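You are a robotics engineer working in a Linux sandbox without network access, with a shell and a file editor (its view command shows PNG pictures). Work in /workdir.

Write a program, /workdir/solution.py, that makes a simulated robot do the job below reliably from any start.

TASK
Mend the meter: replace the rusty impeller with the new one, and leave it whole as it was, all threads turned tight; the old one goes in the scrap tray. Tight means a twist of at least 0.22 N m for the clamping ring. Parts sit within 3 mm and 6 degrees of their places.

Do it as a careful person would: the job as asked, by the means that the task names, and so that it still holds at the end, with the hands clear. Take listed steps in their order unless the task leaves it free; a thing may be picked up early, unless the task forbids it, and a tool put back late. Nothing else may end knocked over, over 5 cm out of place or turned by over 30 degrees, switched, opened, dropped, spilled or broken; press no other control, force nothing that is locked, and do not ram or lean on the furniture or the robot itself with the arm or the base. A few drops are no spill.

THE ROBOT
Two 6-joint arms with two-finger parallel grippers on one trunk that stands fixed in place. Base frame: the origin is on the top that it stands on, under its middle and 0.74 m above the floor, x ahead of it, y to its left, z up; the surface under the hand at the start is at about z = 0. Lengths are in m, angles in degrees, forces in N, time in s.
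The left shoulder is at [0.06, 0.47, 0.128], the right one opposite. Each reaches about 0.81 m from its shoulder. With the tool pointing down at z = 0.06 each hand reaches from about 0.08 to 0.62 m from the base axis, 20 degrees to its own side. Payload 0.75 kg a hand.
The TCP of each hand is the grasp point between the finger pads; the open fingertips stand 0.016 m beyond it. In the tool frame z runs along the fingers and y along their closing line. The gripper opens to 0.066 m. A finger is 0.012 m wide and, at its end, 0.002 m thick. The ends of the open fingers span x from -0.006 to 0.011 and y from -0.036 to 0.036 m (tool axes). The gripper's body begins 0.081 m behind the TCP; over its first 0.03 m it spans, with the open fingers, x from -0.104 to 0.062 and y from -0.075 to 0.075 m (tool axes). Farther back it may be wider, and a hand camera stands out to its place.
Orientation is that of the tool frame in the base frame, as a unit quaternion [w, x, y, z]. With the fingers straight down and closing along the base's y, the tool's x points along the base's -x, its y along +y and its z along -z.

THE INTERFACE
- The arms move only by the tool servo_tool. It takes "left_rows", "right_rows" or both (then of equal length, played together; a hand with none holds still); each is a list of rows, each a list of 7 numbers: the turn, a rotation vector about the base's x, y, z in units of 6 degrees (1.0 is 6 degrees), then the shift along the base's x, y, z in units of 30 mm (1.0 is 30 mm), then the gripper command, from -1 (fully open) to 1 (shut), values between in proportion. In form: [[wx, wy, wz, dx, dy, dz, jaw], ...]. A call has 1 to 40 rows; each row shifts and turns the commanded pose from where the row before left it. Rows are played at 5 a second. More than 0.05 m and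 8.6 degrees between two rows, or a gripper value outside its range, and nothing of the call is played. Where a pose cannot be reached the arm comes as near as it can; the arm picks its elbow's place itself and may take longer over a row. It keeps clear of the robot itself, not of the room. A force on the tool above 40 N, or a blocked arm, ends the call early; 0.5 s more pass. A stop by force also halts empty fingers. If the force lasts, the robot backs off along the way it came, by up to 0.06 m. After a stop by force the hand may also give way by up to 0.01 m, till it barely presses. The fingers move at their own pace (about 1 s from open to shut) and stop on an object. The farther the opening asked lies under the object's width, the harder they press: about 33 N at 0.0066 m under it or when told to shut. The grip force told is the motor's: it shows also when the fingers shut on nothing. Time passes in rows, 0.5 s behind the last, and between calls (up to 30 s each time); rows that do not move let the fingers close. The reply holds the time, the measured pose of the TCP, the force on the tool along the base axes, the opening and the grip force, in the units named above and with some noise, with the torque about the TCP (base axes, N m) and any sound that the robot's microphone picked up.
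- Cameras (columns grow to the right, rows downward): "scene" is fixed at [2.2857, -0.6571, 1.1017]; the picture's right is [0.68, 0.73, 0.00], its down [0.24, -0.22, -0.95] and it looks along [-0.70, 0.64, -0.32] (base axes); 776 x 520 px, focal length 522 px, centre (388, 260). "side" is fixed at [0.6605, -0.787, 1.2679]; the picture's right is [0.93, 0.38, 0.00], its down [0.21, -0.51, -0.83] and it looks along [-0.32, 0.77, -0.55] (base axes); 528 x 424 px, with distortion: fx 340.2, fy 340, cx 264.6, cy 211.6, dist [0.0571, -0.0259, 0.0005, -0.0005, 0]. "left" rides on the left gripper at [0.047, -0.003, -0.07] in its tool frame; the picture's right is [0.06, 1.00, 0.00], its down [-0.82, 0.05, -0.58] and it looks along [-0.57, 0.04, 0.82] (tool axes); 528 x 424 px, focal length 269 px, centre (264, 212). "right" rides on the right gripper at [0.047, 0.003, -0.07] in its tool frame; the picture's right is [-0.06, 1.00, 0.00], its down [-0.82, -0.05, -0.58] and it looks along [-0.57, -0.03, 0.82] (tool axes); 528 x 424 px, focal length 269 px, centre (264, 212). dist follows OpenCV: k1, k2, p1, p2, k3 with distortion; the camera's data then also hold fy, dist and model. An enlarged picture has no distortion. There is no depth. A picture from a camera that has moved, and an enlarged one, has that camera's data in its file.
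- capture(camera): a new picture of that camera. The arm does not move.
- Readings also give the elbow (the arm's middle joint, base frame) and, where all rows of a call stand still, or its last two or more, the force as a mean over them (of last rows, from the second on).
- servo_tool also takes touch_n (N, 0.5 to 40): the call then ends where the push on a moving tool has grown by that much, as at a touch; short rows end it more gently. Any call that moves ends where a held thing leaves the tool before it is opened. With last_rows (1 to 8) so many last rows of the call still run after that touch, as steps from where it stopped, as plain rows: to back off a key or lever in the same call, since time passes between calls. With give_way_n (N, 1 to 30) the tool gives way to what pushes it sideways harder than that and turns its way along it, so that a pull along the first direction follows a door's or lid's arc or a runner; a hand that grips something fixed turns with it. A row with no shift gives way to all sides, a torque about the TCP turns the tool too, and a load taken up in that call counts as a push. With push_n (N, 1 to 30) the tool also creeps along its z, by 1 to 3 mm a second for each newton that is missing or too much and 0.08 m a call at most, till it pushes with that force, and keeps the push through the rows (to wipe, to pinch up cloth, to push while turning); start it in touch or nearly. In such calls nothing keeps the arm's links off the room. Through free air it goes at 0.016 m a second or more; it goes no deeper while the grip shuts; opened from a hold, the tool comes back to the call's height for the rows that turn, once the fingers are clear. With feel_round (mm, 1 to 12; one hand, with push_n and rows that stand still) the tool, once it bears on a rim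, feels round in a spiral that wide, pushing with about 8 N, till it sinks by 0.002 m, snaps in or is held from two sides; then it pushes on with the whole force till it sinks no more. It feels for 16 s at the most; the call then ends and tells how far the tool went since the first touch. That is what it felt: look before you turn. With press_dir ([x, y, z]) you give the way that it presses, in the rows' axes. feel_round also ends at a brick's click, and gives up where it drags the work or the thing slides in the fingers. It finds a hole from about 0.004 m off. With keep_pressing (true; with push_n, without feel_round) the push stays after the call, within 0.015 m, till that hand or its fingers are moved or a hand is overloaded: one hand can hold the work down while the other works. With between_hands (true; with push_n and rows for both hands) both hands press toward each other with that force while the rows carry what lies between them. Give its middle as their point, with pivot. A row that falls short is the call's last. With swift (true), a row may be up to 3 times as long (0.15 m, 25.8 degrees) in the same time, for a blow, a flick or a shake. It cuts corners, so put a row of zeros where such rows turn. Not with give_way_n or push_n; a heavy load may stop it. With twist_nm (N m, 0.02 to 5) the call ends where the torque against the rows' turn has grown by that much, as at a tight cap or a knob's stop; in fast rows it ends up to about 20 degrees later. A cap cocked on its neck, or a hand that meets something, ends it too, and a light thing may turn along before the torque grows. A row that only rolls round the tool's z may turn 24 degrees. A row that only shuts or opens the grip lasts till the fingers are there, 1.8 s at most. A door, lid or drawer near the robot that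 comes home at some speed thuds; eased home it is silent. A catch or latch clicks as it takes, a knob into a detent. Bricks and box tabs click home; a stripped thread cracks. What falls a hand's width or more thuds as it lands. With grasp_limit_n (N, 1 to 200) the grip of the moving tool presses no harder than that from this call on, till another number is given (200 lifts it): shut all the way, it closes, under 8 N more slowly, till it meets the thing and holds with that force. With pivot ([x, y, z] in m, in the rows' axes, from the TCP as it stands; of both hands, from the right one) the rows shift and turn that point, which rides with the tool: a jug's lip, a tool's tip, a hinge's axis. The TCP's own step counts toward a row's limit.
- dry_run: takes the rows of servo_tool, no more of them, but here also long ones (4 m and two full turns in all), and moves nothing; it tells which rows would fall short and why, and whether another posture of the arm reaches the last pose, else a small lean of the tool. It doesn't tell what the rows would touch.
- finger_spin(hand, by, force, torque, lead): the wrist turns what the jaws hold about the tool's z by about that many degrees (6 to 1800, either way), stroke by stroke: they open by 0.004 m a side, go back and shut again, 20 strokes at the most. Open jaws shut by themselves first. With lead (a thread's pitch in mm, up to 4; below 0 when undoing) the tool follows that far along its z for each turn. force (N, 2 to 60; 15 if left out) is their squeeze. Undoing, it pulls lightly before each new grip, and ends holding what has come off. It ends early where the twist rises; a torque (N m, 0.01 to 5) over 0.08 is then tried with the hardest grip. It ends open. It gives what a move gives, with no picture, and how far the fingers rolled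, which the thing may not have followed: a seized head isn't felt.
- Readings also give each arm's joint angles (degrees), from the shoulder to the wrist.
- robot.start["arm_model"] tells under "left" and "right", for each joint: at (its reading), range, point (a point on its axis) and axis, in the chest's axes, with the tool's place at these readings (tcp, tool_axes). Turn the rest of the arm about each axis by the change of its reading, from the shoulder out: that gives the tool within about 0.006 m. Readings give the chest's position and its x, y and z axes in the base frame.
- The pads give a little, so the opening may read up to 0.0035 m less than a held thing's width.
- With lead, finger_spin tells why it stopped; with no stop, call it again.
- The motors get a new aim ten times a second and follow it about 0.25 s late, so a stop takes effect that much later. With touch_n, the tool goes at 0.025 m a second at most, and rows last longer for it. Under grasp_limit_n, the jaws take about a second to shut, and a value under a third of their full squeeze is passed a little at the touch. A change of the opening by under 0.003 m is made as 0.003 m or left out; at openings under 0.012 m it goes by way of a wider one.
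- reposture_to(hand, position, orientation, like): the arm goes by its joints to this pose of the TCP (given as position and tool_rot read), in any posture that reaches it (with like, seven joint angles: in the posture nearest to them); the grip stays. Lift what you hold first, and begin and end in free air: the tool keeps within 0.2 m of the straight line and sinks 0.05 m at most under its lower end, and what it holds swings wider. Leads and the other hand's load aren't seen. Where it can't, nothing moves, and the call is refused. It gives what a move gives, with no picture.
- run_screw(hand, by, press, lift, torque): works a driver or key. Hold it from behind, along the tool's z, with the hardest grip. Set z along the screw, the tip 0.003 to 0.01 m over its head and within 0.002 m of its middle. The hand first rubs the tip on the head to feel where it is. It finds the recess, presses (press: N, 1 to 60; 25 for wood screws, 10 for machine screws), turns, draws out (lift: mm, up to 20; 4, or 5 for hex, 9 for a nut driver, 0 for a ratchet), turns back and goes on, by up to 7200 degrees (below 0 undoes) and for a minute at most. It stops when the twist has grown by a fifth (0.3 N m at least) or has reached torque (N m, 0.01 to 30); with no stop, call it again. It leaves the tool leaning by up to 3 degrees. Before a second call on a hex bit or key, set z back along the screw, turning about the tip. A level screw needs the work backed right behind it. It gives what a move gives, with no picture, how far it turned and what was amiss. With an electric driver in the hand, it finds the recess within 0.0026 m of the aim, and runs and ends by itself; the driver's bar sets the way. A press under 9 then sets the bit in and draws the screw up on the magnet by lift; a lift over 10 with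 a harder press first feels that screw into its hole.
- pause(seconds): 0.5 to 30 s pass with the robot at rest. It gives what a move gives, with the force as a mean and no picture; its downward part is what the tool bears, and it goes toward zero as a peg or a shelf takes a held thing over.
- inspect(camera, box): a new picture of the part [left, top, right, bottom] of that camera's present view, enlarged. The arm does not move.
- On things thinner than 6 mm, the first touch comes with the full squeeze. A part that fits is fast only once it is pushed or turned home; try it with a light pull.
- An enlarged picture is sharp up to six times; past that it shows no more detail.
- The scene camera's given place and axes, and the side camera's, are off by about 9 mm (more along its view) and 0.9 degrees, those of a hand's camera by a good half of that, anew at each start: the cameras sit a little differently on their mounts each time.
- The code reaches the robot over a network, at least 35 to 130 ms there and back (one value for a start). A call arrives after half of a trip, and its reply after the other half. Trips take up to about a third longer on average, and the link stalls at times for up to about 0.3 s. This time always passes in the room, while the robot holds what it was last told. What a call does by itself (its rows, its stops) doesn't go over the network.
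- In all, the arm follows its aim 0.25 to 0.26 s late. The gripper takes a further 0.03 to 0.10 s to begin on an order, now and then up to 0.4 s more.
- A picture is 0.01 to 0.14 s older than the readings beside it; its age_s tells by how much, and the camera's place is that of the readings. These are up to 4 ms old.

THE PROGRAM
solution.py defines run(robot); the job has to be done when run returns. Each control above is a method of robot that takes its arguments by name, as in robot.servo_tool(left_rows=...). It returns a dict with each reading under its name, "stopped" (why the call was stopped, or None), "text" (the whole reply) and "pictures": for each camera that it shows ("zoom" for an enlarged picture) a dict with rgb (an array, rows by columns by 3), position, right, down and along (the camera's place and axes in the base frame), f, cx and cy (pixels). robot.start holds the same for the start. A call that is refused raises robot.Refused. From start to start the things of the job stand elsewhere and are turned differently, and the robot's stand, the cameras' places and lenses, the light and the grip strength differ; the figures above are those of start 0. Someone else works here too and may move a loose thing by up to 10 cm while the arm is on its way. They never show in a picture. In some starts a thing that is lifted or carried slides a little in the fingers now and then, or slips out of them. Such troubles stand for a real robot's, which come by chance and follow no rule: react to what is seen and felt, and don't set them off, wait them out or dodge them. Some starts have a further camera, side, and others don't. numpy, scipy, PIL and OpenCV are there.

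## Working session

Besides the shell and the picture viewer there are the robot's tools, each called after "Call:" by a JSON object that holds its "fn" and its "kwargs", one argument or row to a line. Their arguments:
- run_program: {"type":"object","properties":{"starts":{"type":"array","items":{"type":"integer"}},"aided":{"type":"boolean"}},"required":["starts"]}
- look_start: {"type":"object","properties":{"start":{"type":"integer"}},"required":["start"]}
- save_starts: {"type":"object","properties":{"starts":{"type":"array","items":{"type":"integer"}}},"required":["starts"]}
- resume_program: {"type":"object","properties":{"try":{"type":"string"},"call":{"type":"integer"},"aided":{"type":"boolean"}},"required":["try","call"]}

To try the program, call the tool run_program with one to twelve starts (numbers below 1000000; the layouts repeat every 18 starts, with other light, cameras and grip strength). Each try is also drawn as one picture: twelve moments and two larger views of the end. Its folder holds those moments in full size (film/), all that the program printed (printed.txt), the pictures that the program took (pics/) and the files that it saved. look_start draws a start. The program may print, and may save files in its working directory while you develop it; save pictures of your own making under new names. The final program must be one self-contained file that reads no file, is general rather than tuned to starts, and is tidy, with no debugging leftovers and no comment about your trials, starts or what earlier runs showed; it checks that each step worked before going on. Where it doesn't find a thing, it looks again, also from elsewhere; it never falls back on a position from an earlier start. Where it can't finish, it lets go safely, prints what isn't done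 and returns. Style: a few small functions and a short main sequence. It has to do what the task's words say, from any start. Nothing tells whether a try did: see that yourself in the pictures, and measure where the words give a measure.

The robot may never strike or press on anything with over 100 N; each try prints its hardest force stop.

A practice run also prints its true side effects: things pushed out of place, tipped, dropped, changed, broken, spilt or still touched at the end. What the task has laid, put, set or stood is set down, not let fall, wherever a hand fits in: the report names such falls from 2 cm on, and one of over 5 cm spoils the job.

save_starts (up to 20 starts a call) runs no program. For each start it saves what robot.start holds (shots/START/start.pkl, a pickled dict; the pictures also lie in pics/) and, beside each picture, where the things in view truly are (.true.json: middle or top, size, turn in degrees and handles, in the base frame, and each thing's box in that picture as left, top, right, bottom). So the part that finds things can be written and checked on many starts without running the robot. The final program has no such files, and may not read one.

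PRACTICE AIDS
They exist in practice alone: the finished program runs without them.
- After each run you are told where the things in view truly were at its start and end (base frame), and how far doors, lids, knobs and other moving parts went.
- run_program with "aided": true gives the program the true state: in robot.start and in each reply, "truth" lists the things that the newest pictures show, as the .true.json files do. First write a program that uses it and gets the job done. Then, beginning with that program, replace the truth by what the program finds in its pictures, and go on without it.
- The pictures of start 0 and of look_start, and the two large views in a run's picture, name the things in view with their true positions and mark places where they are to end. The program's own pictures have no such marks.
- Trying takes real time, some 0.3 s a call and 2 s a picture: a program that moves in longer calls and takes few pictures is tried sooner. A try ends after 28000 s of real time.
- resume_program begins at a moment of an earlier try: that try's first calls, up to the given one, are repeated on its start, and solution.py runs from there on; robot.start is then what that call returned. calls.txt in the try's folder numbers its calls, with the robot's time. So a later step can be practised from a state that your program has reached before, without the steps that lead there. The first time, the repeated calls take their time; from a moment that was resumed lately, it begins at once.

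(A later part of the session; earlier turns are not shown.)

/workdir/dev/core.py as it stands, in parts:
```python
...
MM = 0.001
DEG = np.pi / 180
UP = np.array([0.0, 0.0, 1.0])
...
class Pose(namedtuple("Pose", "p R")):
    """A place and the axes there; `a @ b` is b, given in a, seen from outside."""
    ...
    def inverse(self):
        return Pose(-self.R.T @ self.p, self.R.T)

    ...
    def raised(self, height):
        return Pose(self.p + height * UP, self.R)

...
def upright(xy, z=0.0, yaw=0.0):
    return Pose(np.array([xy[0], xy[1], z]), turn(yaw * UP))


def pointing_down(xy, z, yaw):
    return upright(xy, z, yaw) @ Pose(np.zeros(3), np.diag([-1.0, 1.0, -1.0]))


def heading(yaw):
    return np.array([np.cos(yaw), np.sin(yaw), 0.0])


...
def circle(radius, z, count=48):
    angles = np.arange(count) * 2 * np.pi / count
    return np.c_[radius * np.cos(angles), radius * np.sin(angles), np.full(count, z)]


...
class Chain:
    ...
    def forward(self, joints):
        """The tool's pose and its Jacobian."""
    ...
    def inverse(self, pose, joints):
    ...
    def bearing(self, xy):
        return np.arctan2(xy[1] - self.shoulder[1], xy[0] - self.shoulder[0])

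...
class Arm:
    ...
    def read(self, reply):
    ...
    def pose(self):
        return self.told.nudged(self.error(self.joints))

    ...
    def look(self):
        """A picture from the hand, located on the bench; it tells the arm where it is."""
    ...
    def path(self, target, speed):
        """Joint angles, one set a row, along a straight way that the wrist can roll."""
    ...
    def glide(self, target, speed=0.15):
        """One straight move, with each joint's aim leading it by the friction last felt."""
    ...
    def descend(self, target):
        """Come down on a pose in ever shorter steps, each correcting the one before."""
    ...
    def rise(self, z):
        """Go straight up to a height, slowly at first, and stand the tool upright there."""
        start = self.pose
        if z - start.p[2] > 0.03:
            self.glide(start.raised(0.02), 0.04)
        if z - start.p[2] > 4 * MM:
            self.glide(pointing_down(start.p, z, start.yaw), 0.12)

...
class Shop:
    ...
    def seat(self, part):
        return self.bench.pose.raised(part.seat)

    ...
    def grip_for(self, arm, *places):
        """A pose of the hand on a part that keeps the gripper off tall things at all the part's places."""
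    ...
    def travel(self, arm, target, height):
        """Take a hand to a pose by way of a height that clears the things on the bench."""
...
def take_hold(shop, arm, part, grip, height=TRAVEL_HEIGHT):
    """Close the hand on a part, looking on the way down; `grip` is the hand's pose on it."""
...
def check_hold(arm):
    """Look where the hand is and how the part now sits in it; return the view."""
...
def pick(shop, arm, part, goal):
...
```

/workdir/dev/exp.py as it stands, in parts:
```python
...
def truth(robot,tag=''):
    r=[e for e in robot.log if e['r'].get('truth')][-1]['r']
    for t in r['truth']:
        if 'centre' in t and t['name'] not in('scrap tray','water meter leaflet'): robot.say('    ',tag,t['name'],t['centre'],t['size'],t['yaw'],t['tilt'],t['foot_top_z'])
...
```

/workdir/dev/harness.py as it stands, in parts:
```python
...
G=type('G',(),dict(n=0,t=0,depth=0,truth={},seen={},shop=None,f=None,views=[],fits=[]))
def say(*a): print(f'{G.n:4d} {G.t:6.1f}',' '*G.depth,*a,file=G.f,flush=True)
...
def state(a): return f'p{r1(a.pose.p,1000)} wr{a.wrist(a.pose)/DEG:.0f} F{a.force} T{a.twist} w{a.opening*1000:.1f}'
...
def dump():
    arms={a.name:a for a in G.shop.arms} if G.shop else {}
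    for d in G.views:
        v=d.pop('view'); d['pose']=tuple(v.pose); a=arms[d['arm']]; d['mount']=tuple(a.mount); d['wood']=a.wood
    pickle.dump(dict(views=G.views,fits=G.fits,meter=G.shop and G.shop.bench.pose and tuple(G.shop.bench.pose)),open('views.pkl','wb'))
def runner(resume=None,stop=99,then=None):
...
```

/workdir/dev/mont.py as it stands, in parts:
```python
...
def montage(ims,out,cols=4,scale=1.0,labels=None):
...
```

```bash
cd /workdir; show(){ n=$(grep -n "XX" runs/024_start$1/log.txt | sed -n "$2p" | cut -d: -f1); echo "=== $1"; sed -n "$((n-$3)),$((n+$4))p" runs/024_start$1/log.txt | cut -c1-180; }; show 1 1 9 4; show 2 1 14 0; show 3 1 16 12; show 8 1 15 0; show 8 2 15 0
```

```text
=== 1
 439  619.8       glide r miss [ 0.1  0.8  5.5  0.2  0.  -0.2] p[244.8  -2.6 100.4] wr-9 F[ 2.5  5.5 12.2] T0.1 w54.1
 439  619.8    snap_on right
 440  620.7       press r 12 p[244.8  -2.6 100.4] wr-9 F[-0.5  0.1 13.8] T0.03 w54.1
 441  621.6       press r 16 p[244.8  -2.5 100.3] wr-9 F[ 1.3  2.4 17.2] T0.05 w54.1
 442  622.6       press r 20 p[244.6  -2.5 100.2] wr-9 F[ 1.1  3.7 21.7] T0.12 w54.1
 443  623.6      !! None | heard snap
 443  623.6       press r 24 p[244.7  -3.2  99.2] wr-9 F[-0.6 -2.5 24.9] T0.11 w54.1
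 443  623.6    let_go right 0.045
 444  624.4      !! stopped in row 1 (right hand): the force on the tool passed its limit at 42 N (the readings are from after the stop); the commanded pose is now the measured one
 444  624.4      XX Mishap the right hand stopped in row 1 (right hand): the force on the tool passed its limit at 42 N (the readings are from after the stop); the commanded pose i
 444  624.4   PRINT Trying again: the right hand stopped in row 1 (right hand): the force on the tool passed its limit at 42 N (the readings are from after the stop); the commanded
 444  624.4   recover right hood
 444  624.4      set_opening r 0.066 p[246.3  -5.   93.7] wr-9 F[-0.9 -0.7 -1.5] T0.1 w61.4
 445  625.6      glide r miss [-1.4  0.7 -6.6 -0.5  0.2  0.1] p[244.9  -4.3 107. ] wr-9 F[-1.3 -5.2 -2.9] T0.05 w65.6
=== 2
 279  409.5       glide l miss [-0.2 -0.  -0.1  0.3  0.1 -0. ] p[243.2  29.2 114.3] wr-23 F[ 1.4 -1.4  3.6] T-0.09 w21.5
 280  409.5       look 280 [-0.1  0.3 -0.5 -0.1 -0.1 -0.1] 
 280  409.5     FIT plate pic 280 [0.63 1.  ] step [ 0.  -0.3 -0.6 -5.7  0.  -0. ] err [ 0.5  0.  -0.5] tilt 1.5/7 yaw -90/136.0
 281  411.3       glide l miss [-0.5 -1.6 -0.2  0.5 -0.2 -0.3] p[243.2  27.9 100.2] wr-23 F[  4.3 -11.7   1. ] T-0.13 w21.5
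 282  412.3       glide l miss [ 0.1 -0.3 -0.3 -0.2  0.   0.1] p[243.7  29.2  93.3] wr-22 F[  4.8 -15.9   1.7] T-0.09 w21.5
 283  413.3       glide l miss [ 0.4 -0.1  1.  -0.6  0.   0. ] p[244.   29.4  88. ] wr-23 F[ 2.9 -9.3  9.5] T0.01 w21.5
 284  414.3       glide l miss [ 0.4 -0.1  6.  -0.6  0.   0.2] p[244.   29.4  88. ] wr-22 F[-0.9  1.6  6.5] T-0.13 w21.5
 284  414.3    let_go left 0.045
 285  415.7       set_opening l 0.044 p[243.9  29.2  86. ] wr-22 F[ 0.1 -0.1  3.1] T-0.09 w44.5
 286  416.9       glide l miss [ 0.7 -0.2 -0.5  0.3  0.  -0.1] p[244.6  29.  105.5] wr-22 F[-0.5 -0.1 -5.6] T0.08 w44.5
 287  418.0       glide l miss [-2.4  3.9 -3.8  0.8  0.1  0.4] p[241.5  33.1 127.2] wr-22 F[  5.4 -13.4   1.1] T0.08 w44.5
 287  418.0    confirm left plate ([243.7  31.5  88. ] y135 t0.0)
 288  418.0       look 288 [-0.3  0.3 -0.  -0.  -0.1  0. ] 
 288  418.0     FIT plate pic 288 [0.66 1.  ] step [ 0.   2.5  1.6 -6.2  0.2 -0. ] err [-0.  -0.1  1.7] tilt 6.2/2 yaw 135/135.0
 288  418.0     XX Mishap the plate does not stand upright
=== 3
 415  634.7       glide r miss [ 1.5 -0.3 -0.5  0.2 -0.3 -0. ] p[244.6  -2.4 177.2] wr-8 F[ -6.8 -15.   -5.3] T0.09 w54.0
 416  634.7       look 416 [ 0.2 -0.3 -0.6 -0.   0.   0. ] 
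 416  634.7     FIT hood pic 416 [0.74 1.  ] step [ 0.4  0.4 -0.3  0.4 -0.2  0. ] err [-2.1 -2.3 -1.1] tilt 0.9/0 yaw 60/90.0
 416  634.7     FIT hood pic 416 [0.73 1.  ] step [ 0.5  0.5 -0.3  0.   0.   0. ] err [-2.2 -2.3 -1.2] tilt 0.5/0 yaw 60/90.0
 417  636.8       glide r miss [-0.5 -1.4 -2.1 -0.6 -0.  -0.1] p[242.2  -4.  164.2] wr-8 F[3.1 4.8 3.9] T0.15 w54.0
 418  637.8       glide r miss [-0.6  0.8  0.9 -0.  -0.1 -0. ] p[242.1  -1.8 162. ] wr-8 F[ 4.4 12.7  2.9] T0.04 w54.0
 419  638.8       glide r miss [-0.8  0.6  0.6 -0.1  0.   0. ] p[241.9  -2.  156.6] wr-8 F[ 6.9 16.9  3.6] T0.04 w54.0
 420  638.8       look 420 [ 0.1 -0.   0.3  0.  -0.  -0. ] 
 420  638.8     FIT hood pic 420 [0.73 1.  ] step [ 0.2 -0.1  0.1  0.4 -0.2  0. ] err [-1.8 -1.5 -1. ] tilt 0.3/0 yaw 60/90.0
 420  638.8     FIT hood pic 420 [0.72 1.  ] step [ 0.2  0.  -0.   0.   0.   0. ] err [-1.9 -1.5 -1. ] tilt 0.2/0 yaw 60/90.0
 421  640.9       glide r miss [-1.  -0.7  2.4  0.4 -0.2 -0. ] p[241.6  -3.3 144.3] wr-8 F[ 6.5 15.5  2.1] T-0.03 w54.0
 422  642.1       glide r miss [-1.9 -0.6  2.   0.1  0.1 -0.1] p[240.8  -3.3 128.9] wr-9 F[0.2 2.  3.3] T-0.1 w54.0
 423  643.4       glide r miss [-1.4  0.5  9.7  0.6 -0.1  0.1] p[241.2  -2.2 123.1] wr-8 F[ 0.2  5.1 16.4] T-0.22 w54.0
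 424  645.0       glide r miss [ 1.   5.3 16.2  2.4 -1.  -0. ] p[243.6   2.6 122.9] wr-8 F[-0.3  1.8 10.1] T-0.11 w54.0
 425  646.8       glide r miss [ 1.4  5.8 22.1  3.1 -1.3  0.4] p[244.    3.1 122.1] wr-8 F[ 0.2  1.5 19.6] T-0.08 w54.0
 426  648.9       glide r miss [ 2.7  5.3 24.1  3.1 -1.2  0.2] p[245.3   2.6 119.1] wr-8 F[ 1.7  5.6 18.4] T0.04 w54.4
 426  648.9     XX Mishap the hood does not go down
 426  648.9   PRINT Trying again: the hood does not go down
 426  648.9   recover right hood
 427  650.1      glide r miss [ 1.9  7.1 12.4  2.4 -0.5  0. ] p[247.2   9.7 151.5] wr-8 F[ 0.   0.5 -5.3] T0.0 w54.0
 428  651.1      glide r miss [ 0.9  1.4 -5.3 -0.6  0.2 -0. ] p[246.2   4.1 172.7] wr-8 F[ -6.  -15.   -5.4] T0.08 w54.0
 428  651.1   put right hood ([243.3  -1.9 100. ] y90 t0.0)
 428  651.1    lower right ([243.3  -1.9 100. ] y90 t0.0)
 429  652.0       glide r miss [ 0.4 -1.6 -2.6 -0.9  0.4  0.1] p[243.1  -4.2 175.5] wr-8 F[ 8.2 16.2  4.3] T0.06 w54.0
 430  652.0       ** TILTED hood [0.243, -0.005, 0.154] 14
 430  652.0       look 430 [ 0.1 -0.2  0.2  0.   0.   0. ] 
 430  652.0     FIT hood pic 430 [0.73 1.  ] step [  1.1   1.9  -0.1 -10.8   6.1  -0. ] err [-1.4 -1.5 -0.8] tilt 13.4/14 yaw 60/93.0
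 431  653.7       glide r miss [-1.5 -2.3  1.   0.1  0.1  0.3] p[240.1  -6.9 166.5] wr-8 F[ 5.2 13.3  1. ] T0.01 w54.0
 432  654.9       glide r miss [-0.5 -0.9 -1.6  0.2 -0.1  0.4] p[241.1  -5.6 158.9] wr-8 F[1.7 1.2 4. ] T0.04 w54.0
=== 8
 241  334.2       glide r miss [-0.2 -0.5  0.1  0.5 -0.1  0.3] p[ 182.3 -248.2  123. ] wr14 F[-0.6  1.3  2.7] T-0.11 w11.5
 242  334.2       look 242 [ 0.3 -0.5  0.4  0.   0.1  0. ] 
 242  334.2     FIT new impeller pic 242 [0.46 0.8 ] step [-0.2 -2.9 -2.7  5.9 -1.6 -0. ] err [ 2.7 -1.3 -2.1] tilt 6.6/0 yaw 75/-76.0
 243  335.8       glide r miss [ 1.1  1.6  0.3  0.3 -0.  -0.2] p[ 184.1 -243.   108.7] wr13 F[-1.9 -6.3 -1.7] T0.09 w11.5
 244  336.7       glide r miss [ 0.6  0.8 -0.4  0.2 -0.1 -0.1] p[ 183.7 -243.9   94.6] wr13 F[2.  2.2 3.7] T-0.04 w11.5
 245  337.7       glide r miss [ 0.8  0.6  0.2  0.3 -0.2 -0.1] p[ 183.8 -244.1   88.5] wr13 F[3.1 2.8 4.9] T-0.02 w11.5
 246  338.6       glide r miss [ 0.5  0.8  1.3  0.3 -0.2  0.2] p[ 183.5 -243.8   82.8] wr14 F[2.5 2.9 3.9] T-0.12 w11.5
 247  339.6       glide r miss [ 0.6  0.6  3.6  0.2 -0.2  0.2] p[ 183.6 -244.    80.1] wr14 F[ 0.  -1.5 16.1] T0.01 w11.5
 247  339.6    let_go right 0.045
 248  340.9       set_opening r 0.032 p[ 183.4 -247.6   74.1] wr14 F[ 1.9 -0.5  6. ] T0.02 w30.6
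 249  342.1       glide r miss [-0.4  1.7  2.9  1.  -0.2  0. ] p[ 183.1 -245.9   97. ] wr14 F[ 0.5 -0.2 -4.8] T0.01 w31.7
 250  342.9       glide r miss [-3.1 -4.1 -4.7 -1.1  0.5 -0.4] p[ 180.3 -251.8  114.4] wr13 F[1.7 6.1 1.7] T-0.11 w31.7
 250  342.9    confirm right new impeller ([ 183.1 -246.2   80. ] y-0 t0.0)
 251  342.9       look 251 [-0.5  0.6 -0.1 -0.1 -0.1 -0.1] 
 251  342.9     FIT new impeller pic 251 [0.51 1.  ] step [-2.8 -3.7  3.8  1.8 -1.3 -0. ] err [ 1.5 -3.4  3.9] tilt 2.2/0 yaw 0/-75.0
 251  342.9     XX Mishap the new impeller is not in its seat
=== 8
 317  420.2       glide r miss [-2.1 -1.8 -2.2 -0.6  0.4  0.2] p[ 183.1 -246.5  116.4] wr-30 F[-0.1  0.5  2.6] T-0.12 w21.6
 318  421.1       glide r miss [ 0.5 -1.1 -0.3 -0.2  0.2  0.1] p[ 185.8 -245.8  112.4] wr-30 F[1.1 2.4 1.7] T0.01 w21.6
 319  421.1       look 319 [-0.1 -0.3 -0.3  0.1 -0.1  0. ] 
 319  421.1     FIT plate pic 319 [0.63 1.  ] step [ 0.6  0.5 -1.6  2.7 -4.6  0. ] err [ 1.9 -2.2  0. ] tilt 2.8/8 yaw 31/-46.0
 320  422.9       glide r miss [ 1.6  0.5  0.4 -0.   0.1 -0.2] p[ 186.4 -244.9   99.7] wr-30 F[4.4 5.1 0.7] T0.03 w21.6
 321  424.0       glide r miss [-0.3  0.2  0.4  0.3 -0.1 -0.2] p[ 184.4 -245.2   93.2] wr-31 F[1.3 0.2 2.5] T0.12 w21.6
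 322  425.0       glide r miss [-0.1  0.5  1.4  0.3 -0.2  0.2] p[ 184.6 -244.9   87.7] wr-30 F[ 0.4 -0.2  4.6] T-0.11 w21.6
 323  425.9       glide r miss [ 0.1 -0.3  5.6  0.4 -0.2  0.4] p[ 184.8 -245.7   86.9] wr-30 F[-2.4 -4.5 22.1] T0.07 w21.6
 323  425.9    let_go right 0.045
 324  427.3       set_opening r 0.044 p[ 185.  -245.5   80.9] wr-30 F[0.1 0.6 5. ] T0.15 w44.3
 325  428.4       glide r miss [ 0.9  1.9  1.9  0.8 -0.3 -0.2] p[ 186.  -243.5  102.8] wr-30 F[-0.4  0.5 -4.6] T-0.03 w44.6
 326  429.2       glide r miss [-0.  -0.4 -0.4 -0.1  0.1 -0.2] p[ 185.  -245.8  125.5] wr-30 F[ 0.8 -1.1 -4.2] T0.1 w44.6
 326  429.2    confirm right plate ([ 183.1 -246.2   88. ] y136 t0.0)
 327  429.2       look 327 [ 0.3 -0.3  0.2  0.1  0.1 -0. ] 
 327  429.2     FIT plate pic 327 [0.69 1.  ] step [-2.  -1.4  3.   1.2 -4.1  0. ] err [ 2.5 -3.5  3. ] tilt 4.3/3 yaw 136/-45.0
 327  429.2     XX Mishap the plate is not in its seat
```

```bash
cd /workdir; grep CKPT runs/024_start7/log.txt; cat > solution.py <<'E'
import sys; sys.path.insert(0,'/workdir/dev')
from harness import *
def raw(arm,d=(0,0,0),n=1,**o):
    r=arm.robot.servo_tool(**{arm.name+'_rows':[[0,0,0,*[x/30/n for x in d],arm.jaw]]*n},**o); arm.read(r)
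    arm.command=arm.told if o else Pose(arm.command.p+np.array(d)*MM,arm.command.R)
    say('RAW',d,o,state(arm),'tilt %.1f'%(arm.pose.tilt/DEG),r['text'].split('\n')[0][:300] if o else '',[l for l in r['text'].split('\n') if 'feel' in l or 'felt' in l or 'touch' in l])
def then(shop,_):
    ring=shop.parts[2]; arm=shop.arms[1]; goal=shop.seat(ring)
    core.pick(shop,arm,ring,goal)
    g=upright(goal.p,.082,(pointing_down(goal.p,0,arm.chain.bearing(goal.p))@arm.hold).yaw)
    for off in (0,0),(2.5,0),(0,2.5),(-2.5,0),(0,-2.5),(3,3):
        t=Pose(g.p+np.r_[off,0]*MM,g.R)
        shop.travel(arm,(t@arm.hold.inverse()).raised(.035),.13); core.check_hold(arm)
        arm.descend((t@arm.hold.inverse()).raised(.002))
        raw(arm,push_n=5,feel_round=5); arm.look(); say('TRUE',G.truth.get('ring'))
        raw(arm,(0,0,.3)); raw(arm,(0,0,-12),3); raw(arm); raw(arm,(0,0,.3)); raw(arm,(0,0,2))
        arm.rise(.12)
run=runner('024_start7/ck7',7,then)
E
```

```text
  41   65.3  CKPT 0 41
  70  105.4  CKPT 1 70
  96  135.9  CKPT 2 96
 164  270.3  CKPT 3 164
 191  304.0  CKPT 4 191
 223  347.0  CKPT 5 223
 264  397.9  CKPT 6 264
 297  436.5  CKPT 7 297
```

Call:
{"fn": "resume_program", "kwargs": {
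  "try": "024_start7",
  "call": 297,
  "aided": true
}}

```text
start 7: the program ran to its end; ended at 595 s after 94 calls; force stops 0; side effects: none; picture: runs/025_start7/film.png
truly, at the start (base frame, m): new impeller middle [0.141, -0.071, 0.025], turned 142.0 degrees; meter register middle [0.245, 0.0, 0.087], turned 90.0 degrees; meter hood middle [0.245, 0.0, 0.077], turned 90.0 degrees; scrap top [0.02, 0.14, 0.004], turned 90.0 degrees; scrap tray middle [0.02, 0.14, 0.015], turned 90.0 degrees
truly, at the end (base frame, m): new impeller middle [0.245, 0.0, 0.053], turned 142.0 degrees; sealing plate middle [0.245, -0.001, 0.07], turned 90.0 degrees; meter register middle [0.247, -0.193, 0.013], turned 92.0 degrees; clamping ring middle [0.245, 0.0, 0.071], turned 34.0 degrees; meter hood middle [0.384, -0.063, 0.027], turned 90.0 degrees; rusty impeller middle [0.011, 0.139, 0.029], turned 90.0 degrees; scrap top [0.02, 0.14, 0.004], turned 90.0 degrees
Stopped: the right hand stopped in row 3 (right hand): the held thing left the tool; the commanded pose is now the measured one. Not done: then hood
```

```bash
cd /workdir; grep "RAW\|TRUE\|!!" runs/025_start7/log.txt | sed 's/{.name.: .clamping ring., //; s/.size.: [^]]*], //; s/{.push_n.: 5, .feel_round.: 5}/FR/' | cut -c1-420
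```

```text
 322  474.5  !! stopped in row 1 (right hand): it sank and bears again, or is held from two sides; the commanded pose is now the measured one | heard None
 322  474.5  RAW (0, 0, 0) FR p[246.8  -3.   80.4] wr-0 F[0.7 1.5 0.1] T0.03 w56.6 tilt 0.7 time_s: 474.5 ['the right tool went since the first touch: [-0.0013, 0.0018, -0.0043]']
 323  474.5  TRUE 'centre': [0.245, 0.0, 0.071], 'yaw': 34.0, 'tilt': 0, 'foot_top_z': [0.063, 0.079]}
 324  475.8  RAW (0, 0, 0.3) {} p[246.8  -3.1  80.4] wr-0 F[1.7 0.1 0.1] T0.03 w56.6 tilt 0.7  []
 325  477.0  RAW (0, 0, -12) {} p[246.8  -3.1  80.3] wr-0 F[ 0.5  1.4 13. ] T0.02 w56.6 tilt 0.3  []
 326  477.8  RAW (0, 0, 0) {} p[246.8  -3.1  80.3] wr-0 F[ 0.5  1.4 12.9] T-0.02 w56.6 tilt 0.3  []
 327  478.6  RAW (0, 0, 0.3) {} p[246.8  -3.1  80.3] wr-0 F[ 1.7  1.1 13.7] T-0.01 w56.6 tilt 0.3  []
 328  479.4  RAW (0, 0, 2) {} p[246.8  -3.1  80.3] wr-0 F[-0.2 -1.7  9. ] T0.03 w56.6 tilt 0.3  []
 336  502.7  !! stopped in row 1 (right hand): it sank and bears again, or is held from two sides; the commanded pose is now the measured one | heard None
 336  502.7  RAW (0, 0, 0) FR p[246.8  -3.1  81.7] wr-1 F[2.9 6.6 2.3] T0.05 w56.6 tilt 0.5 time_s: 502.7 ['the right tool went since the first touch: [-0.0034, 0.0012, -0.0041]']
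 337  502.7  TRUE 'centre': [0.245, 0.0, 0.071], 'yaw': 32.0, 'tilt': 0, 'foot_top_z': [0.063, 0.079]}
 338  503.9  RAW (0, 0, 0.3) {} p[246.5  -3.7  81.8] wr-1 F[3.4 7.1 2.2] T0.03 w56.6 tilt 0.5  []
 339  505.1  RAW (0, 0, -12) {} p[246.5  -3.8  81.7] wr-1 F[ 0.7  0.8 12.3] T-0.01 w56.6 tilt 0.4  []
 340  505.9  RAW (0, 0, 0) {} p[246.5  -3.8  81.7] wr-1 F[ 1.1  0.8 14. ] T-0.02 w56.6 tilt 0.4  []
 341  506.7  RAW (0, 0, 0.3) {} p[246.5  -3.8  81.7] wr-1 F[ 0.2 -0.3 12.7] T0.02 w56.6 tilt 0.5  []
 342  507.5  RAW (0, 0, 2) {} p[246.5  -3.8  81.7] wr-1 F[-1.5 -2.3  9.5] T-0.01 w56.6 tilt 0.5  []
 351  525.3  !! stopped in row 1 (right hand): it sank and bears again, or is held from two sides; the commanded pose is now the measured one | heard None
 351  525.3  RAW (0, 0, 0) FR p[246.5  -3.4  84.2] wr1 F[ 1.8 -0.5 -0.4] T0.04 w56.6 tilt 0.1 time_s: 525.3 ['the right tool went since the first touch: [-0.0019, -0.0018, -0.003]']
 352  525.3  TRUE 'centre': [0.245, 0.0, 0.071], 'yaw': 36.0, 'tilt': 0, 'foot_top_z': [0.063, 0.079]}
 353  526.5  RAW (0, 0, 0.3) {} p[246.4  -3.2  84.4] wr1 F[ 0.2 -1.4 -0.3] T0.05 w56.6 tilt 0.1  []
 354  527.8  RAW (0, 0, -12) {} p[246.4  -3.3  84.3] wr1 F[ 0.8  2.8 13.3] T0.03 w56.6 tilt 0.5  []
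 355  528.6  RAW (0, 0, 0) {} p[246.4  -3.3  84.3] wr1 F[ 0.4  2.8 13.3] T-0.03 w56.6 tilt 0.5  []
 356  529.4  RAW (0, 0, 0.3) {} p[246.4  -3.3  84.3] wr1 F[ 1.6  2.  13.6] T-0.01 w56.6 tilt 0.5  []
 357  530.2  RAW (0, 0, 2) {} p[246.4  -3.3  84.3] wr1 F[-0.8 -0.9  8.4] T-0.03 w56.6 tilt 0.5  []
 365  555.6  RAW (0, 0, 0) FR p[246.7  -3.6  86.1] wr-4 F[ 5.  -9.1  4.4] T0.12 w56.2 tilt 1.7 time_s: 555.6 ['the right tool went since the first touch: [-0.0004, -0.0004, -0.0005]']
 366  555.6  TRUE 'centre': [0.245, 0.0, 0.071], 'yaw': 30.0, 'tilt': 0, 'foot_top_z': [0.063, 0.079]}
 367  556.8  RAW (0, 0, 0.3) {} p[246.1  -3.3  86.6] wr-4 F[ 5.2 -8.7  4.6] T0.11 w56.2 tilt 1.7  []
 368  558.0  RAW (0, 0, -12) {} p[246.1  -3.4  86.6] wr-4 F[ 7.  -2.9 20.5] T0.1 w56.2 tilt 2.1  []
 369  558.8  RAW (0, 0, 0) {} p[246.1  -3.4  86.6] wr-4 F[ 6.9 -3.3 18.2] T0.09 w56.2 tilt 2.1  []
 370  559.6  RAW (0, 0, 0.3) {} p[246.1  -3.4  86.6] wr-4 F[ 7.3 -2.7 19.5] T0.07 w56.2 tilt 2.1  []
 371  560.5  RAW (0, 0, 2) {} p[246.1  -3.4  86.6] wr-4 F[ 6.2 -6.8 16.4] T0.1 w56.2 tilt 2.1  []
 380  580.2  !! stopped in row 1 (right hand): it sank and bears again, or is held from two sides; the commanded pose is now the measured one | heard None
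 380  580.2  RAW (0, 0, 0) FR p[247.2  -4.2  87.5] wr-0 F[ 0.6  2.2 -0.1] T0.05 w56.2 tilt 0.8 time_s: 580.2 ['the right tool went since the first touch: [-0.0013, 0.0041, -0.0039]']
 381  580.2  TRUE 'centre': [0.245, 0.0, 0.071], 'yaw': 36.0, 'tilt': 0, 'foot_top_z': [0.063, 0.079]}
 382  581.6  RAW (0, 0, 0.3) {} p[246.9  -3.6  87.5] wr-1 F[0.7 1.7 0.5] T0.04 w56.2 tilt 0.9  []
 383  582.8  RAW (0, 0, -12) {} p[246.8  -3.7  87.4] wr-1 F[ 1.6  1.6 13.2] T0.09 w56.2 tilt 0.3  []
 384  583.7  RAW (0, 0, 0) {} p[246.8  -3.7  87.4] wr-1 F[ 1.   1.7 14.1] T0.02 w56.2 tilt 0.3  []
 385  584.5  RAW (0, 0, 0.3) {} p[246.8  -3.7  87.4] wr-1 F[ 1.3  1.3 13.4] T0.05 w56.2 tilt 0.3  []
 386  585.3  RAW (0, 0, 2) {} p[246.8  -3.7  87.4] wr-1 F[ 0.4  2.3 11.1] T0.01 w56.2 tilt 0.3  []
 387  587.2   !! stopped in row 3 (right hand): the held thing left the tool; the commanded pose is now the measured one | heard None
```

```bash
cd /workdir; cat > solution.py <<'E'
import sys; sys.path.insert(0,'/workdir/dev')
from harness import *
REC=[]
def raw(arm,d=(0,0,0),n=1,tag='',**o):
    r=arm.robot.servo_tool(**{arm.name+'_rows':[[0,0,0,*[float(x)/30/n for x in d],arm.jaw]]*n},**o); arm.read(r)
    arm.command=arm.told if r['stopped'] else Pose(arm.command.p+np.array(d)*MM,arm.command.R)
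    REC.append(dict(tag=tag,cmd=tuple(arm.command),told=tuple(arm.told),q=arm.joints,qc=arm.chain.inverse(arm.command,arm.joints),F=arm.force,M=np.array(r[arm.name+'_moment']),J=arm.chain.forward(arm.joints)[1]))
def then(shop,_):
    hood=shop.parts[0]; arm=shop.arms[1]; goal=shop.seat(hood)
    core.take_hold(shop,arm,hood,shop.grip_for(arm,hood.pose))
    for k in [-1]*12+[1]*22: raw(arm,(0,0,2*k),tag='blocked')
    arm.rise(.17); arm.glide(pointing_down(goal.p,.18,arm.pose.yaw)); b=arm.chain.bearing(goal.p)
    for name,d in ('z',UP),('r',heading(b)),('t',heading(b+np.pi/2)):
        for k in [-1]*12+[1]*16+[-1]*8: raw(arm,d*k*(1.5 if name!='t' else .75),tag=name)
    pickle.dump(REC,open('rec.pkl','wb'))
run=runner('024_start7/ck7',7,then)
E
```

```text
(no output)
```

Call:
{"fn": "resume_program", "kwargs": {
  "try": "024_start7",
  "call": 297
}}

```text
start 7: the program ran to its end; ended at 583 s after 164 calls; force stops 0; side effects: wm hood is still touched; picture: runs/026_start7/film.png
truly, at the start (base frame, m): new impeller middle [0.141, -0.071, 0.025], turned 142.0 degrees; meter register middle [0.245, 0.0, 0.087], turned 90.0 degrees; meter hood middle [0.245, 0.0, 0.077], turned 90.0 degrees; scrap top [0.02, 0.14, 0.004], turned 90.0 degrees; scrap tray middle [0.02, 0.14, 0.015], turned 90.0 degrees
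truly, at the end (base frame, m): sealing plate middle [0.245, 0.0, 0.07], turned 90.0 degrees; meter register middle [0.247, -0.193, 0.013], turned 92.0 degrees; clamping ring middle [0.363, -0.177, 0.008], turned 31.0 degrees; meter hood middle [0.3, -0.45, 0.297], turned 50.0 degrees; rusty impeller middle [0.011, 0.139, 0.029], turned 90.0 degrees; scrap top [0.02, 0.14, 0.004], turned 90.0 degrees
The meter is mended.
```

```bash
cd /workdir/dev; cat > plot.py <<'E'
import numpy as np, cv2
def plot(series,title='',size=(400,300)):
    W,H=size; im=np.full((H,W,3),255,np.uint8); X=np.concatenate([s[0] for s in series]); Y=np.concatenate([s[1] for s in series])
    x0,x1,y0,y1=X.min(),X.max()+1e-9,Y.min(),Y.max()+1e-9
    for k,(x,y) in enumerate(series):
        P=np.c_[30+(np.array(x)-x0)/(x1-x0)*(W-40),H-20-(np.array(y)-y0)/(y1-y0)*(H-45)].astype(np.int32); c=[(200,0,0),(0,0,200),(0,150,0),(0,0,0)][k%4]
        cv2.polylines(im,[P],False,c,1,cv2.LINE_AA)
        for i,p in enumerate(P): cv2.circle(im,tuple(p),4 if i==0 else 2,c,-1)
    cv2.putText(im,f'{title} x[{x0:.2f},{x1:.2f}] y[{y0:.2f},{y1:.2f}]',(4,14),0,.42,(0,0,0),1); return im
E
python3 - <<'E'
import pickle,glob; from plot import *; from mont import montage
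R=pickle.load(open(sorted(glob.glob('/workdir/runs/*/rec.pkl'))[-1],'rb')); ims=[]
for tag,j in ('blocked',1),('z',1),('r',2),('t',0):
    S=[r for r in R if r['tag']==tag]; q=np.degrees([r['q'] for r in S]); qc=np.degrees([r['qc'] for r in S]); tau=np.array([r['J'].T@np.r_[r['F'],r['M']] for r in S])
    ims.append(plot([(qc[:,j]-qc[0,j],q[:,j]-q[0,j])],f'{tag} q{j} vs cmd'))
    ims.append(plot([(qc[:,j]-q[:,j],tau[:,j])],f'{tag} tau{j} vs lead'))
    j2={1:2,2:1,0:4}[j]
    ims.append(plot([(qc[:,j2]-qc[0,j2],q[:,j2]-q[0,j2])],f'{tag} q{j2} vs cmd'))
    ims.append(plot([(qc[:,j2]-q[:,j2],tau[:,j2])],f'{tag} tau{j2} vs lead'))
montage(ims,'/workdir/my/t.png',4)
E
```

```text
(no output)
```

View /workdir/my/t.png

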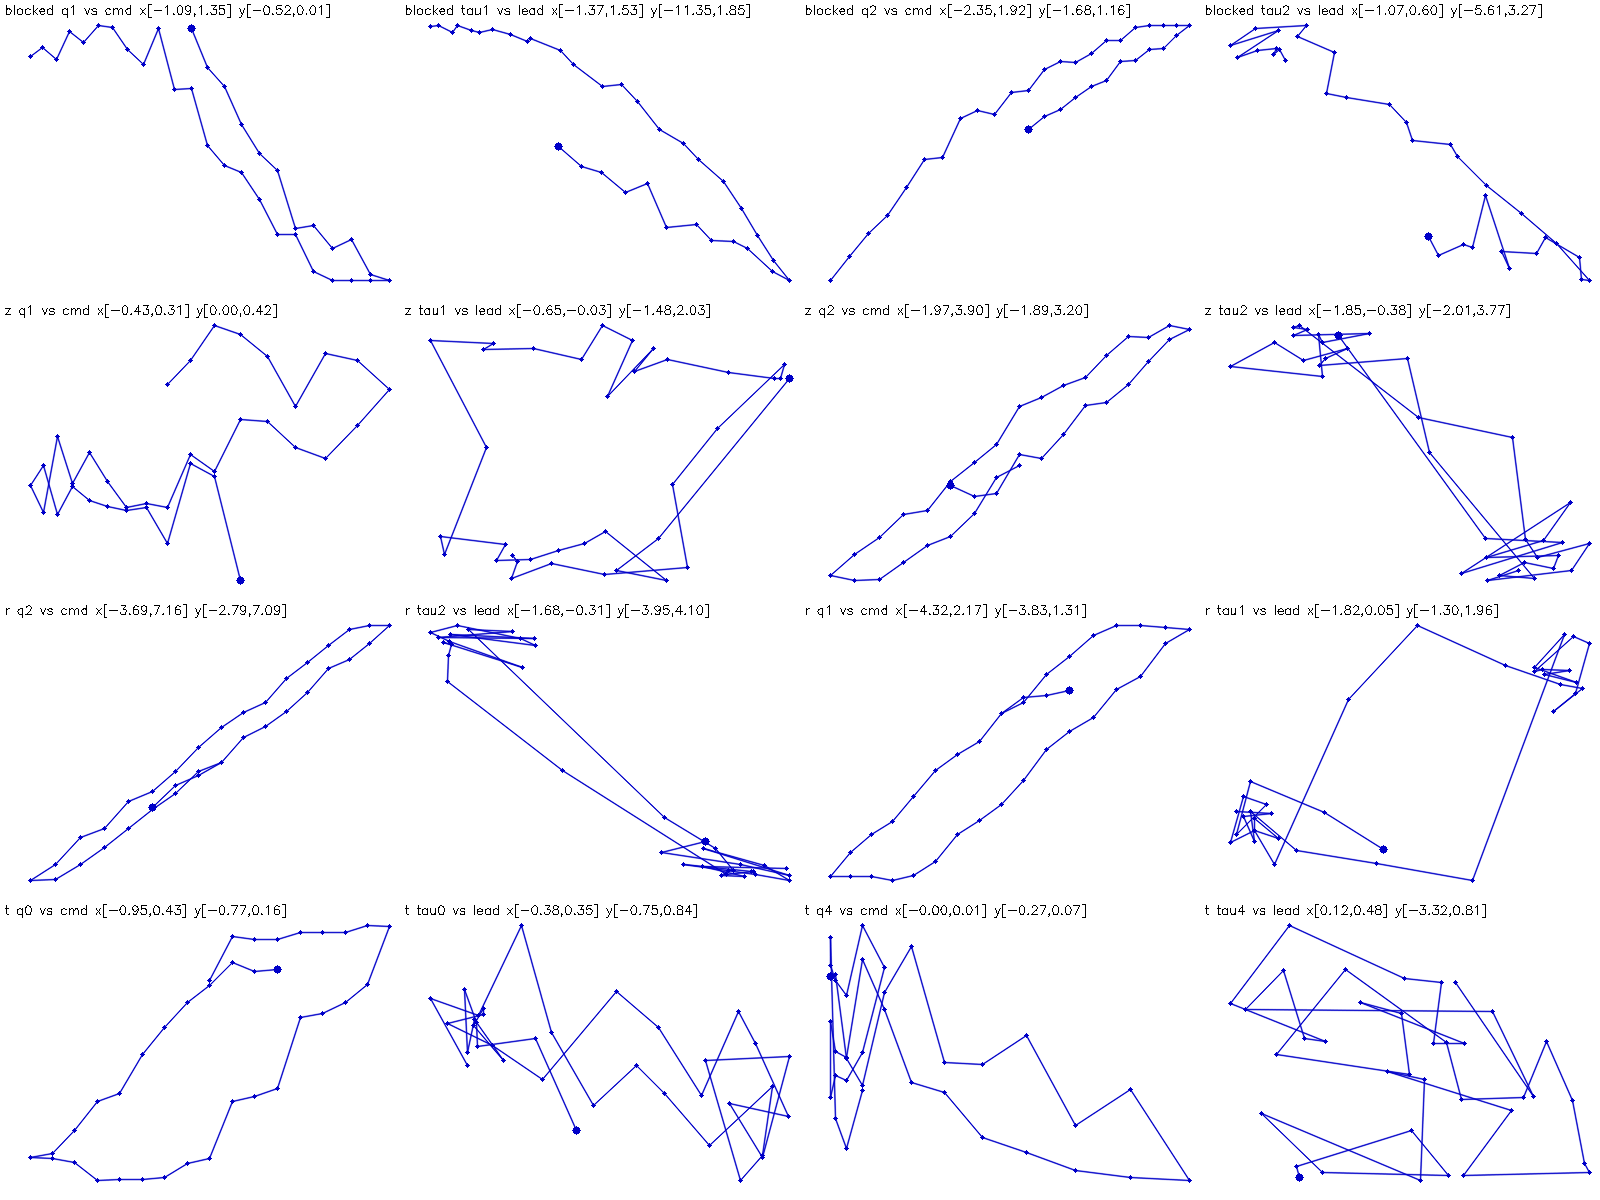

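```bash
cd /workdir; wc -l src/*.py dev/*.py; cat src/10_geometry.py src/20_view.py src/25_fingers.py
```

```text
    97 src/10_geometry.py
    57 src/20_view.py
    54 src/25_fingers.py
   158 src/30_bench.py
   139 src/35_parts.py
   236 src/40_arm.py
   253 src/50_survey.py
   166 src/60_handling.py
   118 src/70_main.py
    21 dev/an1.py
    17 dev/an2.py
     6 dev/bench.py
     4 dev/build.py
  1278 dev/core.py
    25 dev/data.py
     8 dev/ed.py
    53 dev/exp.py
   102 dev/harness.py
    48 dev/lib0.py
    14 dev/mont.py
    17 dev/patchck.py
    12 dev/pf1.py
    26 dev/pf2.py
     9 dev/plot.py
    23 dev/replay.py
    47 dev/sfm.py
     9 dev/st1.py
    27 dev/sv1.py
    13 dev/sv2.py
  3037 total
"""Mend the water meter: swap its rusty impeller for the new one.

The hand cameras are calibrated on the fingers and located on the grain of the
bench, which tells where each hand truly is. The meter is taken apart onto free
bench, the impellers are swapped, and the parts go back in reverse order.
Lengths are in metres and angles in radians unless a name says otherwise.
"""
import copy
from collections import namedtuple

import cv2
import numpy as np
from scipy.optimize import least_squares
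from scipy.spatial.transform import Rotation

MM = 0.001
DEG = np.pi / 180
UP = np.array([0.0, 0.0, 1.0])


class Trouble(Exception):
    """A step that did not work out."""


class Mishap(Trouble):
    """A grip or a move that went wrong and is worth another try."""


# ------------------------------------------------------------------ geometry

def turn(vector):
    return Rotation.from_rotvec(vector).as_matrix()


def turn_vector(matrix):
    return Rotation.from_matrix(matrix).as_rotvec()


def wrap(angle):
    return (angle + np.pi) % (2 * np.pi) - np.pi


def norm(vector):
    return np.linalg.norm(vector, axis=-1)


class Pose(namedtuple("Pose", "p R")):
    """A place and the axes there; `a @ b` is b, given in a, seen from outside."""

    def __matmul__(self, other):
        return Pose(self.p + self.R @ other.p, self.R @ other.R)

    def inverse(self):
        return Pose(-self.R.T @ self.p, self.R.T)

    def place(self, points):
        return self.p + np.asarray(points) @ self.R.T

    def nudged(self, step):
        return Pose(self.p + step[:3], turn(step[3:]) @ self.R)

    def step_to(self, other):
        return np.r_[other.p - self.p, turn_vector(other.R @ self.R.T)]

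    def raised(self, height):
        return Pose(self.p + height * UP, self.R)

    @property
    def yaw(self):
        return np.arctan2(-self.R[0, 1], self.R[1, 1])

    @property
    def tilt(self):
        return np.arcsin(norm(self.R[:2, 2]))


def upright(xy, z=0.0, yaw=0.0):
    return Pose(np.array([xy[0], xy[1], z]), turn(yaw * UP))


def pointing_down(xy, z, yaw):
    return upright(xy, z, yaw) @ Pose(np.zeros(3), np.diag([-1.0, 1.0, -1.0]))


def heading(yaw):
    return np.array([np.cos(yaw), np.sin(yaw), 0.0])


def apart(one, other):
    """The level distance between two places, or arrays of them."""
    return norm(np.asarray(one)[..., :2] - np.asarray(other)[..., :2])


def circle(radius, z, count=48):
    angles = np.arange(count) * 2 * np.pi / count
    return np.c_[radius * np.cos(angles), radius * np.sin(angles), np.full(count, z)]


# ------------------------------------------------------------------ pictures

class View:
    """A picture and the pose of the camera that took it."""

    def __init__(self, picture, pose=None):
        self.rgb = picture["rgb"]
        self.f = picture["f"]
        self.centre = np.array([picture["cx"], picture["cy"]]) - 0.5
        axes = np.array([picture["right"], picture["down"], picture["along"]]).T
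        self.told = Pose(np.array(picture["position"]), Rotation.from_matrix(axes).as_matrix())
        self.pose = pose or self.told
        self.clear = np.ones(self.rgb.shape[:2], np.uint8)

    def pixels(self, points, pose=None):
        pose = pose or self.pose
        local = (points - pose.p) @ pose.R
        return local[..., :2] / np.maximum(local[..., 2:], 1e-4) * self.f + self.centre

    def on_plane(self, pixels, z, pose=None):
        pose = pose or self.pose
        pixels = np.atleast_2d(pixels)
        rays = np.c_[(pixels - self.centre) / self.f, np.ones(len(pixels))] @ pose.R.T
        return pose.p + rays * ((z - pose.p[2]) / rays[:, 2:])

    def sample(self, image, points):
        """The image at a grid of 3-D points; zero outside the picture."""
        pixels = np.clip(self.pixels(points), -99, 9999).astype(np.float32)
        return cv2.remap(image, pixels[..., 0], pixels[..., 1], cv2.INTER_LINEAR)

    def edges(self, image, pixels, normals, reach, signed=False):
        """The strongest edge within reach along each normal: its offset and strength."""
        offsets = np.arange(-reach, reach + 0.01, 0.25)
        spots = pixels[:, None] + offsets[:, None] * normals[:, None]
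        spots = spots.astype(np.float32)
        slope = np.gradient(cv2.remap(image, spots[..., 0], spots[..., 1], cv2.INTER_CUBIC), 0.25, axis=1)
        slope = slope if signed else norm(slope)
        best = slope.argmax(axis=1)
        inside = (best > 0) & (best < len(offsets) - 1)
        return offsets[best], slope.max(axis=1) * inside


def grid(centre, half, step, z=0.0):
    """Points of a level square; rows run along y and columns along x."""
    ticks = np.arange(-half, half + step / 2, step)
    x, y = np.meshgrid(centre[0] + ticks, centre[1] + ticks)
    return np.stack([x, y, np.full_like(x, z)], axis=-1)


def blur(image, sigma):
    return cv2.GaussianBlur(image.astype(np.float32), (0, 0), sigma)


def disc(radius):
    return cv2.getStructuringElement(cv2.MORPH_ELLIPSE, (2 * radius + 1,) * 2)


# ------------------------------------------------ the fingers in their camera

FULL_OPENING = 0.066
FINGER_OUTLINE = np.array([[13.2, 12.2, -10.0], [8.35, 0.03, 15.6], [-1.5, -0.27, 15.0], [-23.5, 5.8, -45.0]]) * MM


def finger_points(points, side, opening):
    return (points + [0, opening / 2, 0]) * [1, side, 1]


def calibrate_mount(views, mount):
    """The camera's pose in the tool frame, from the outline of the open fingers."""
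    view = views[0]
    image = blur(np.percentile([each.rgb.mean(axis=2) for each in views], 80, axis=0), 0.7)
    lines = [(side, finger_points(FINGER_OUTLINE[i:i + 2], side, FULL_OPENING)) for side in (-1, 1) for i in range(3)]

    def across(side, ends):
        along = (ends[1] - ends[0]) / norm(ends[1] - ends[0])
        return side * np.array([-along[1], along[0]])

    def misfit(step, found):
        errors = [step / np.repeat([20 * MM, 2 * DEG], 3)]
        for (side, line), spots in zip(lines, found):
            ends = view.pixels(line, mount.nudged(step))
            errors.append((spots - ends[0]) @ across(side, ends))
        return np.concatenate(errors)

    step = np.zeros(6)
    for reach in (45, 35, 25, 15, 8, 4, 3):
        found = []
        for side, line in lines:
            ends = view.pixels(line, mount.nudged(step))
            spots = np.linspace(*ends, 24)[4:-4]
            spots = spots[(abs(spots - view.centre) < view.centre - 12).all(axis=1)]
            normals = np.tile(across(side, ends), (len(spots), 1))
            offsets, strength = view.edges(image, spots, normals, reach, signed=True)
            found.append((spots + offsets[:, None] * normals)[strength > 5])
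        fit = least_squares(misfit, step, args=(found,), loss="cauchy", f_scale=reach / 6, x_scale=0.01)
        step = fit.x
    if len(fit.fun) < 50 or np.median(abs(fit.fun)) > 0.5:
        raise Trouble("a hand camera does not show its fingers clearly")
    return mount.nudged(step)


def finger_shadow(view, mount, opening):
    """A mask of where the fingers and their carriages stand in the picture."""
    mask = np.zeros(view.rgb.shape[:2], np.uint8)
    carriage = np.array([[-40, 10, -62], [18, 120, -55], [26, 120, -36], [24, 16, -36]]) * MM
    for side in (-1, 1):
        outline = view.pixels(finger_points(np.vstack([FINGER_OUTLINE, carriage]), side, opening), mount)
        cv2.fillPoly(mask, [outline.round().astype(np.int32)], 1)
    return cv2.dilate(mask, disc(3))
```

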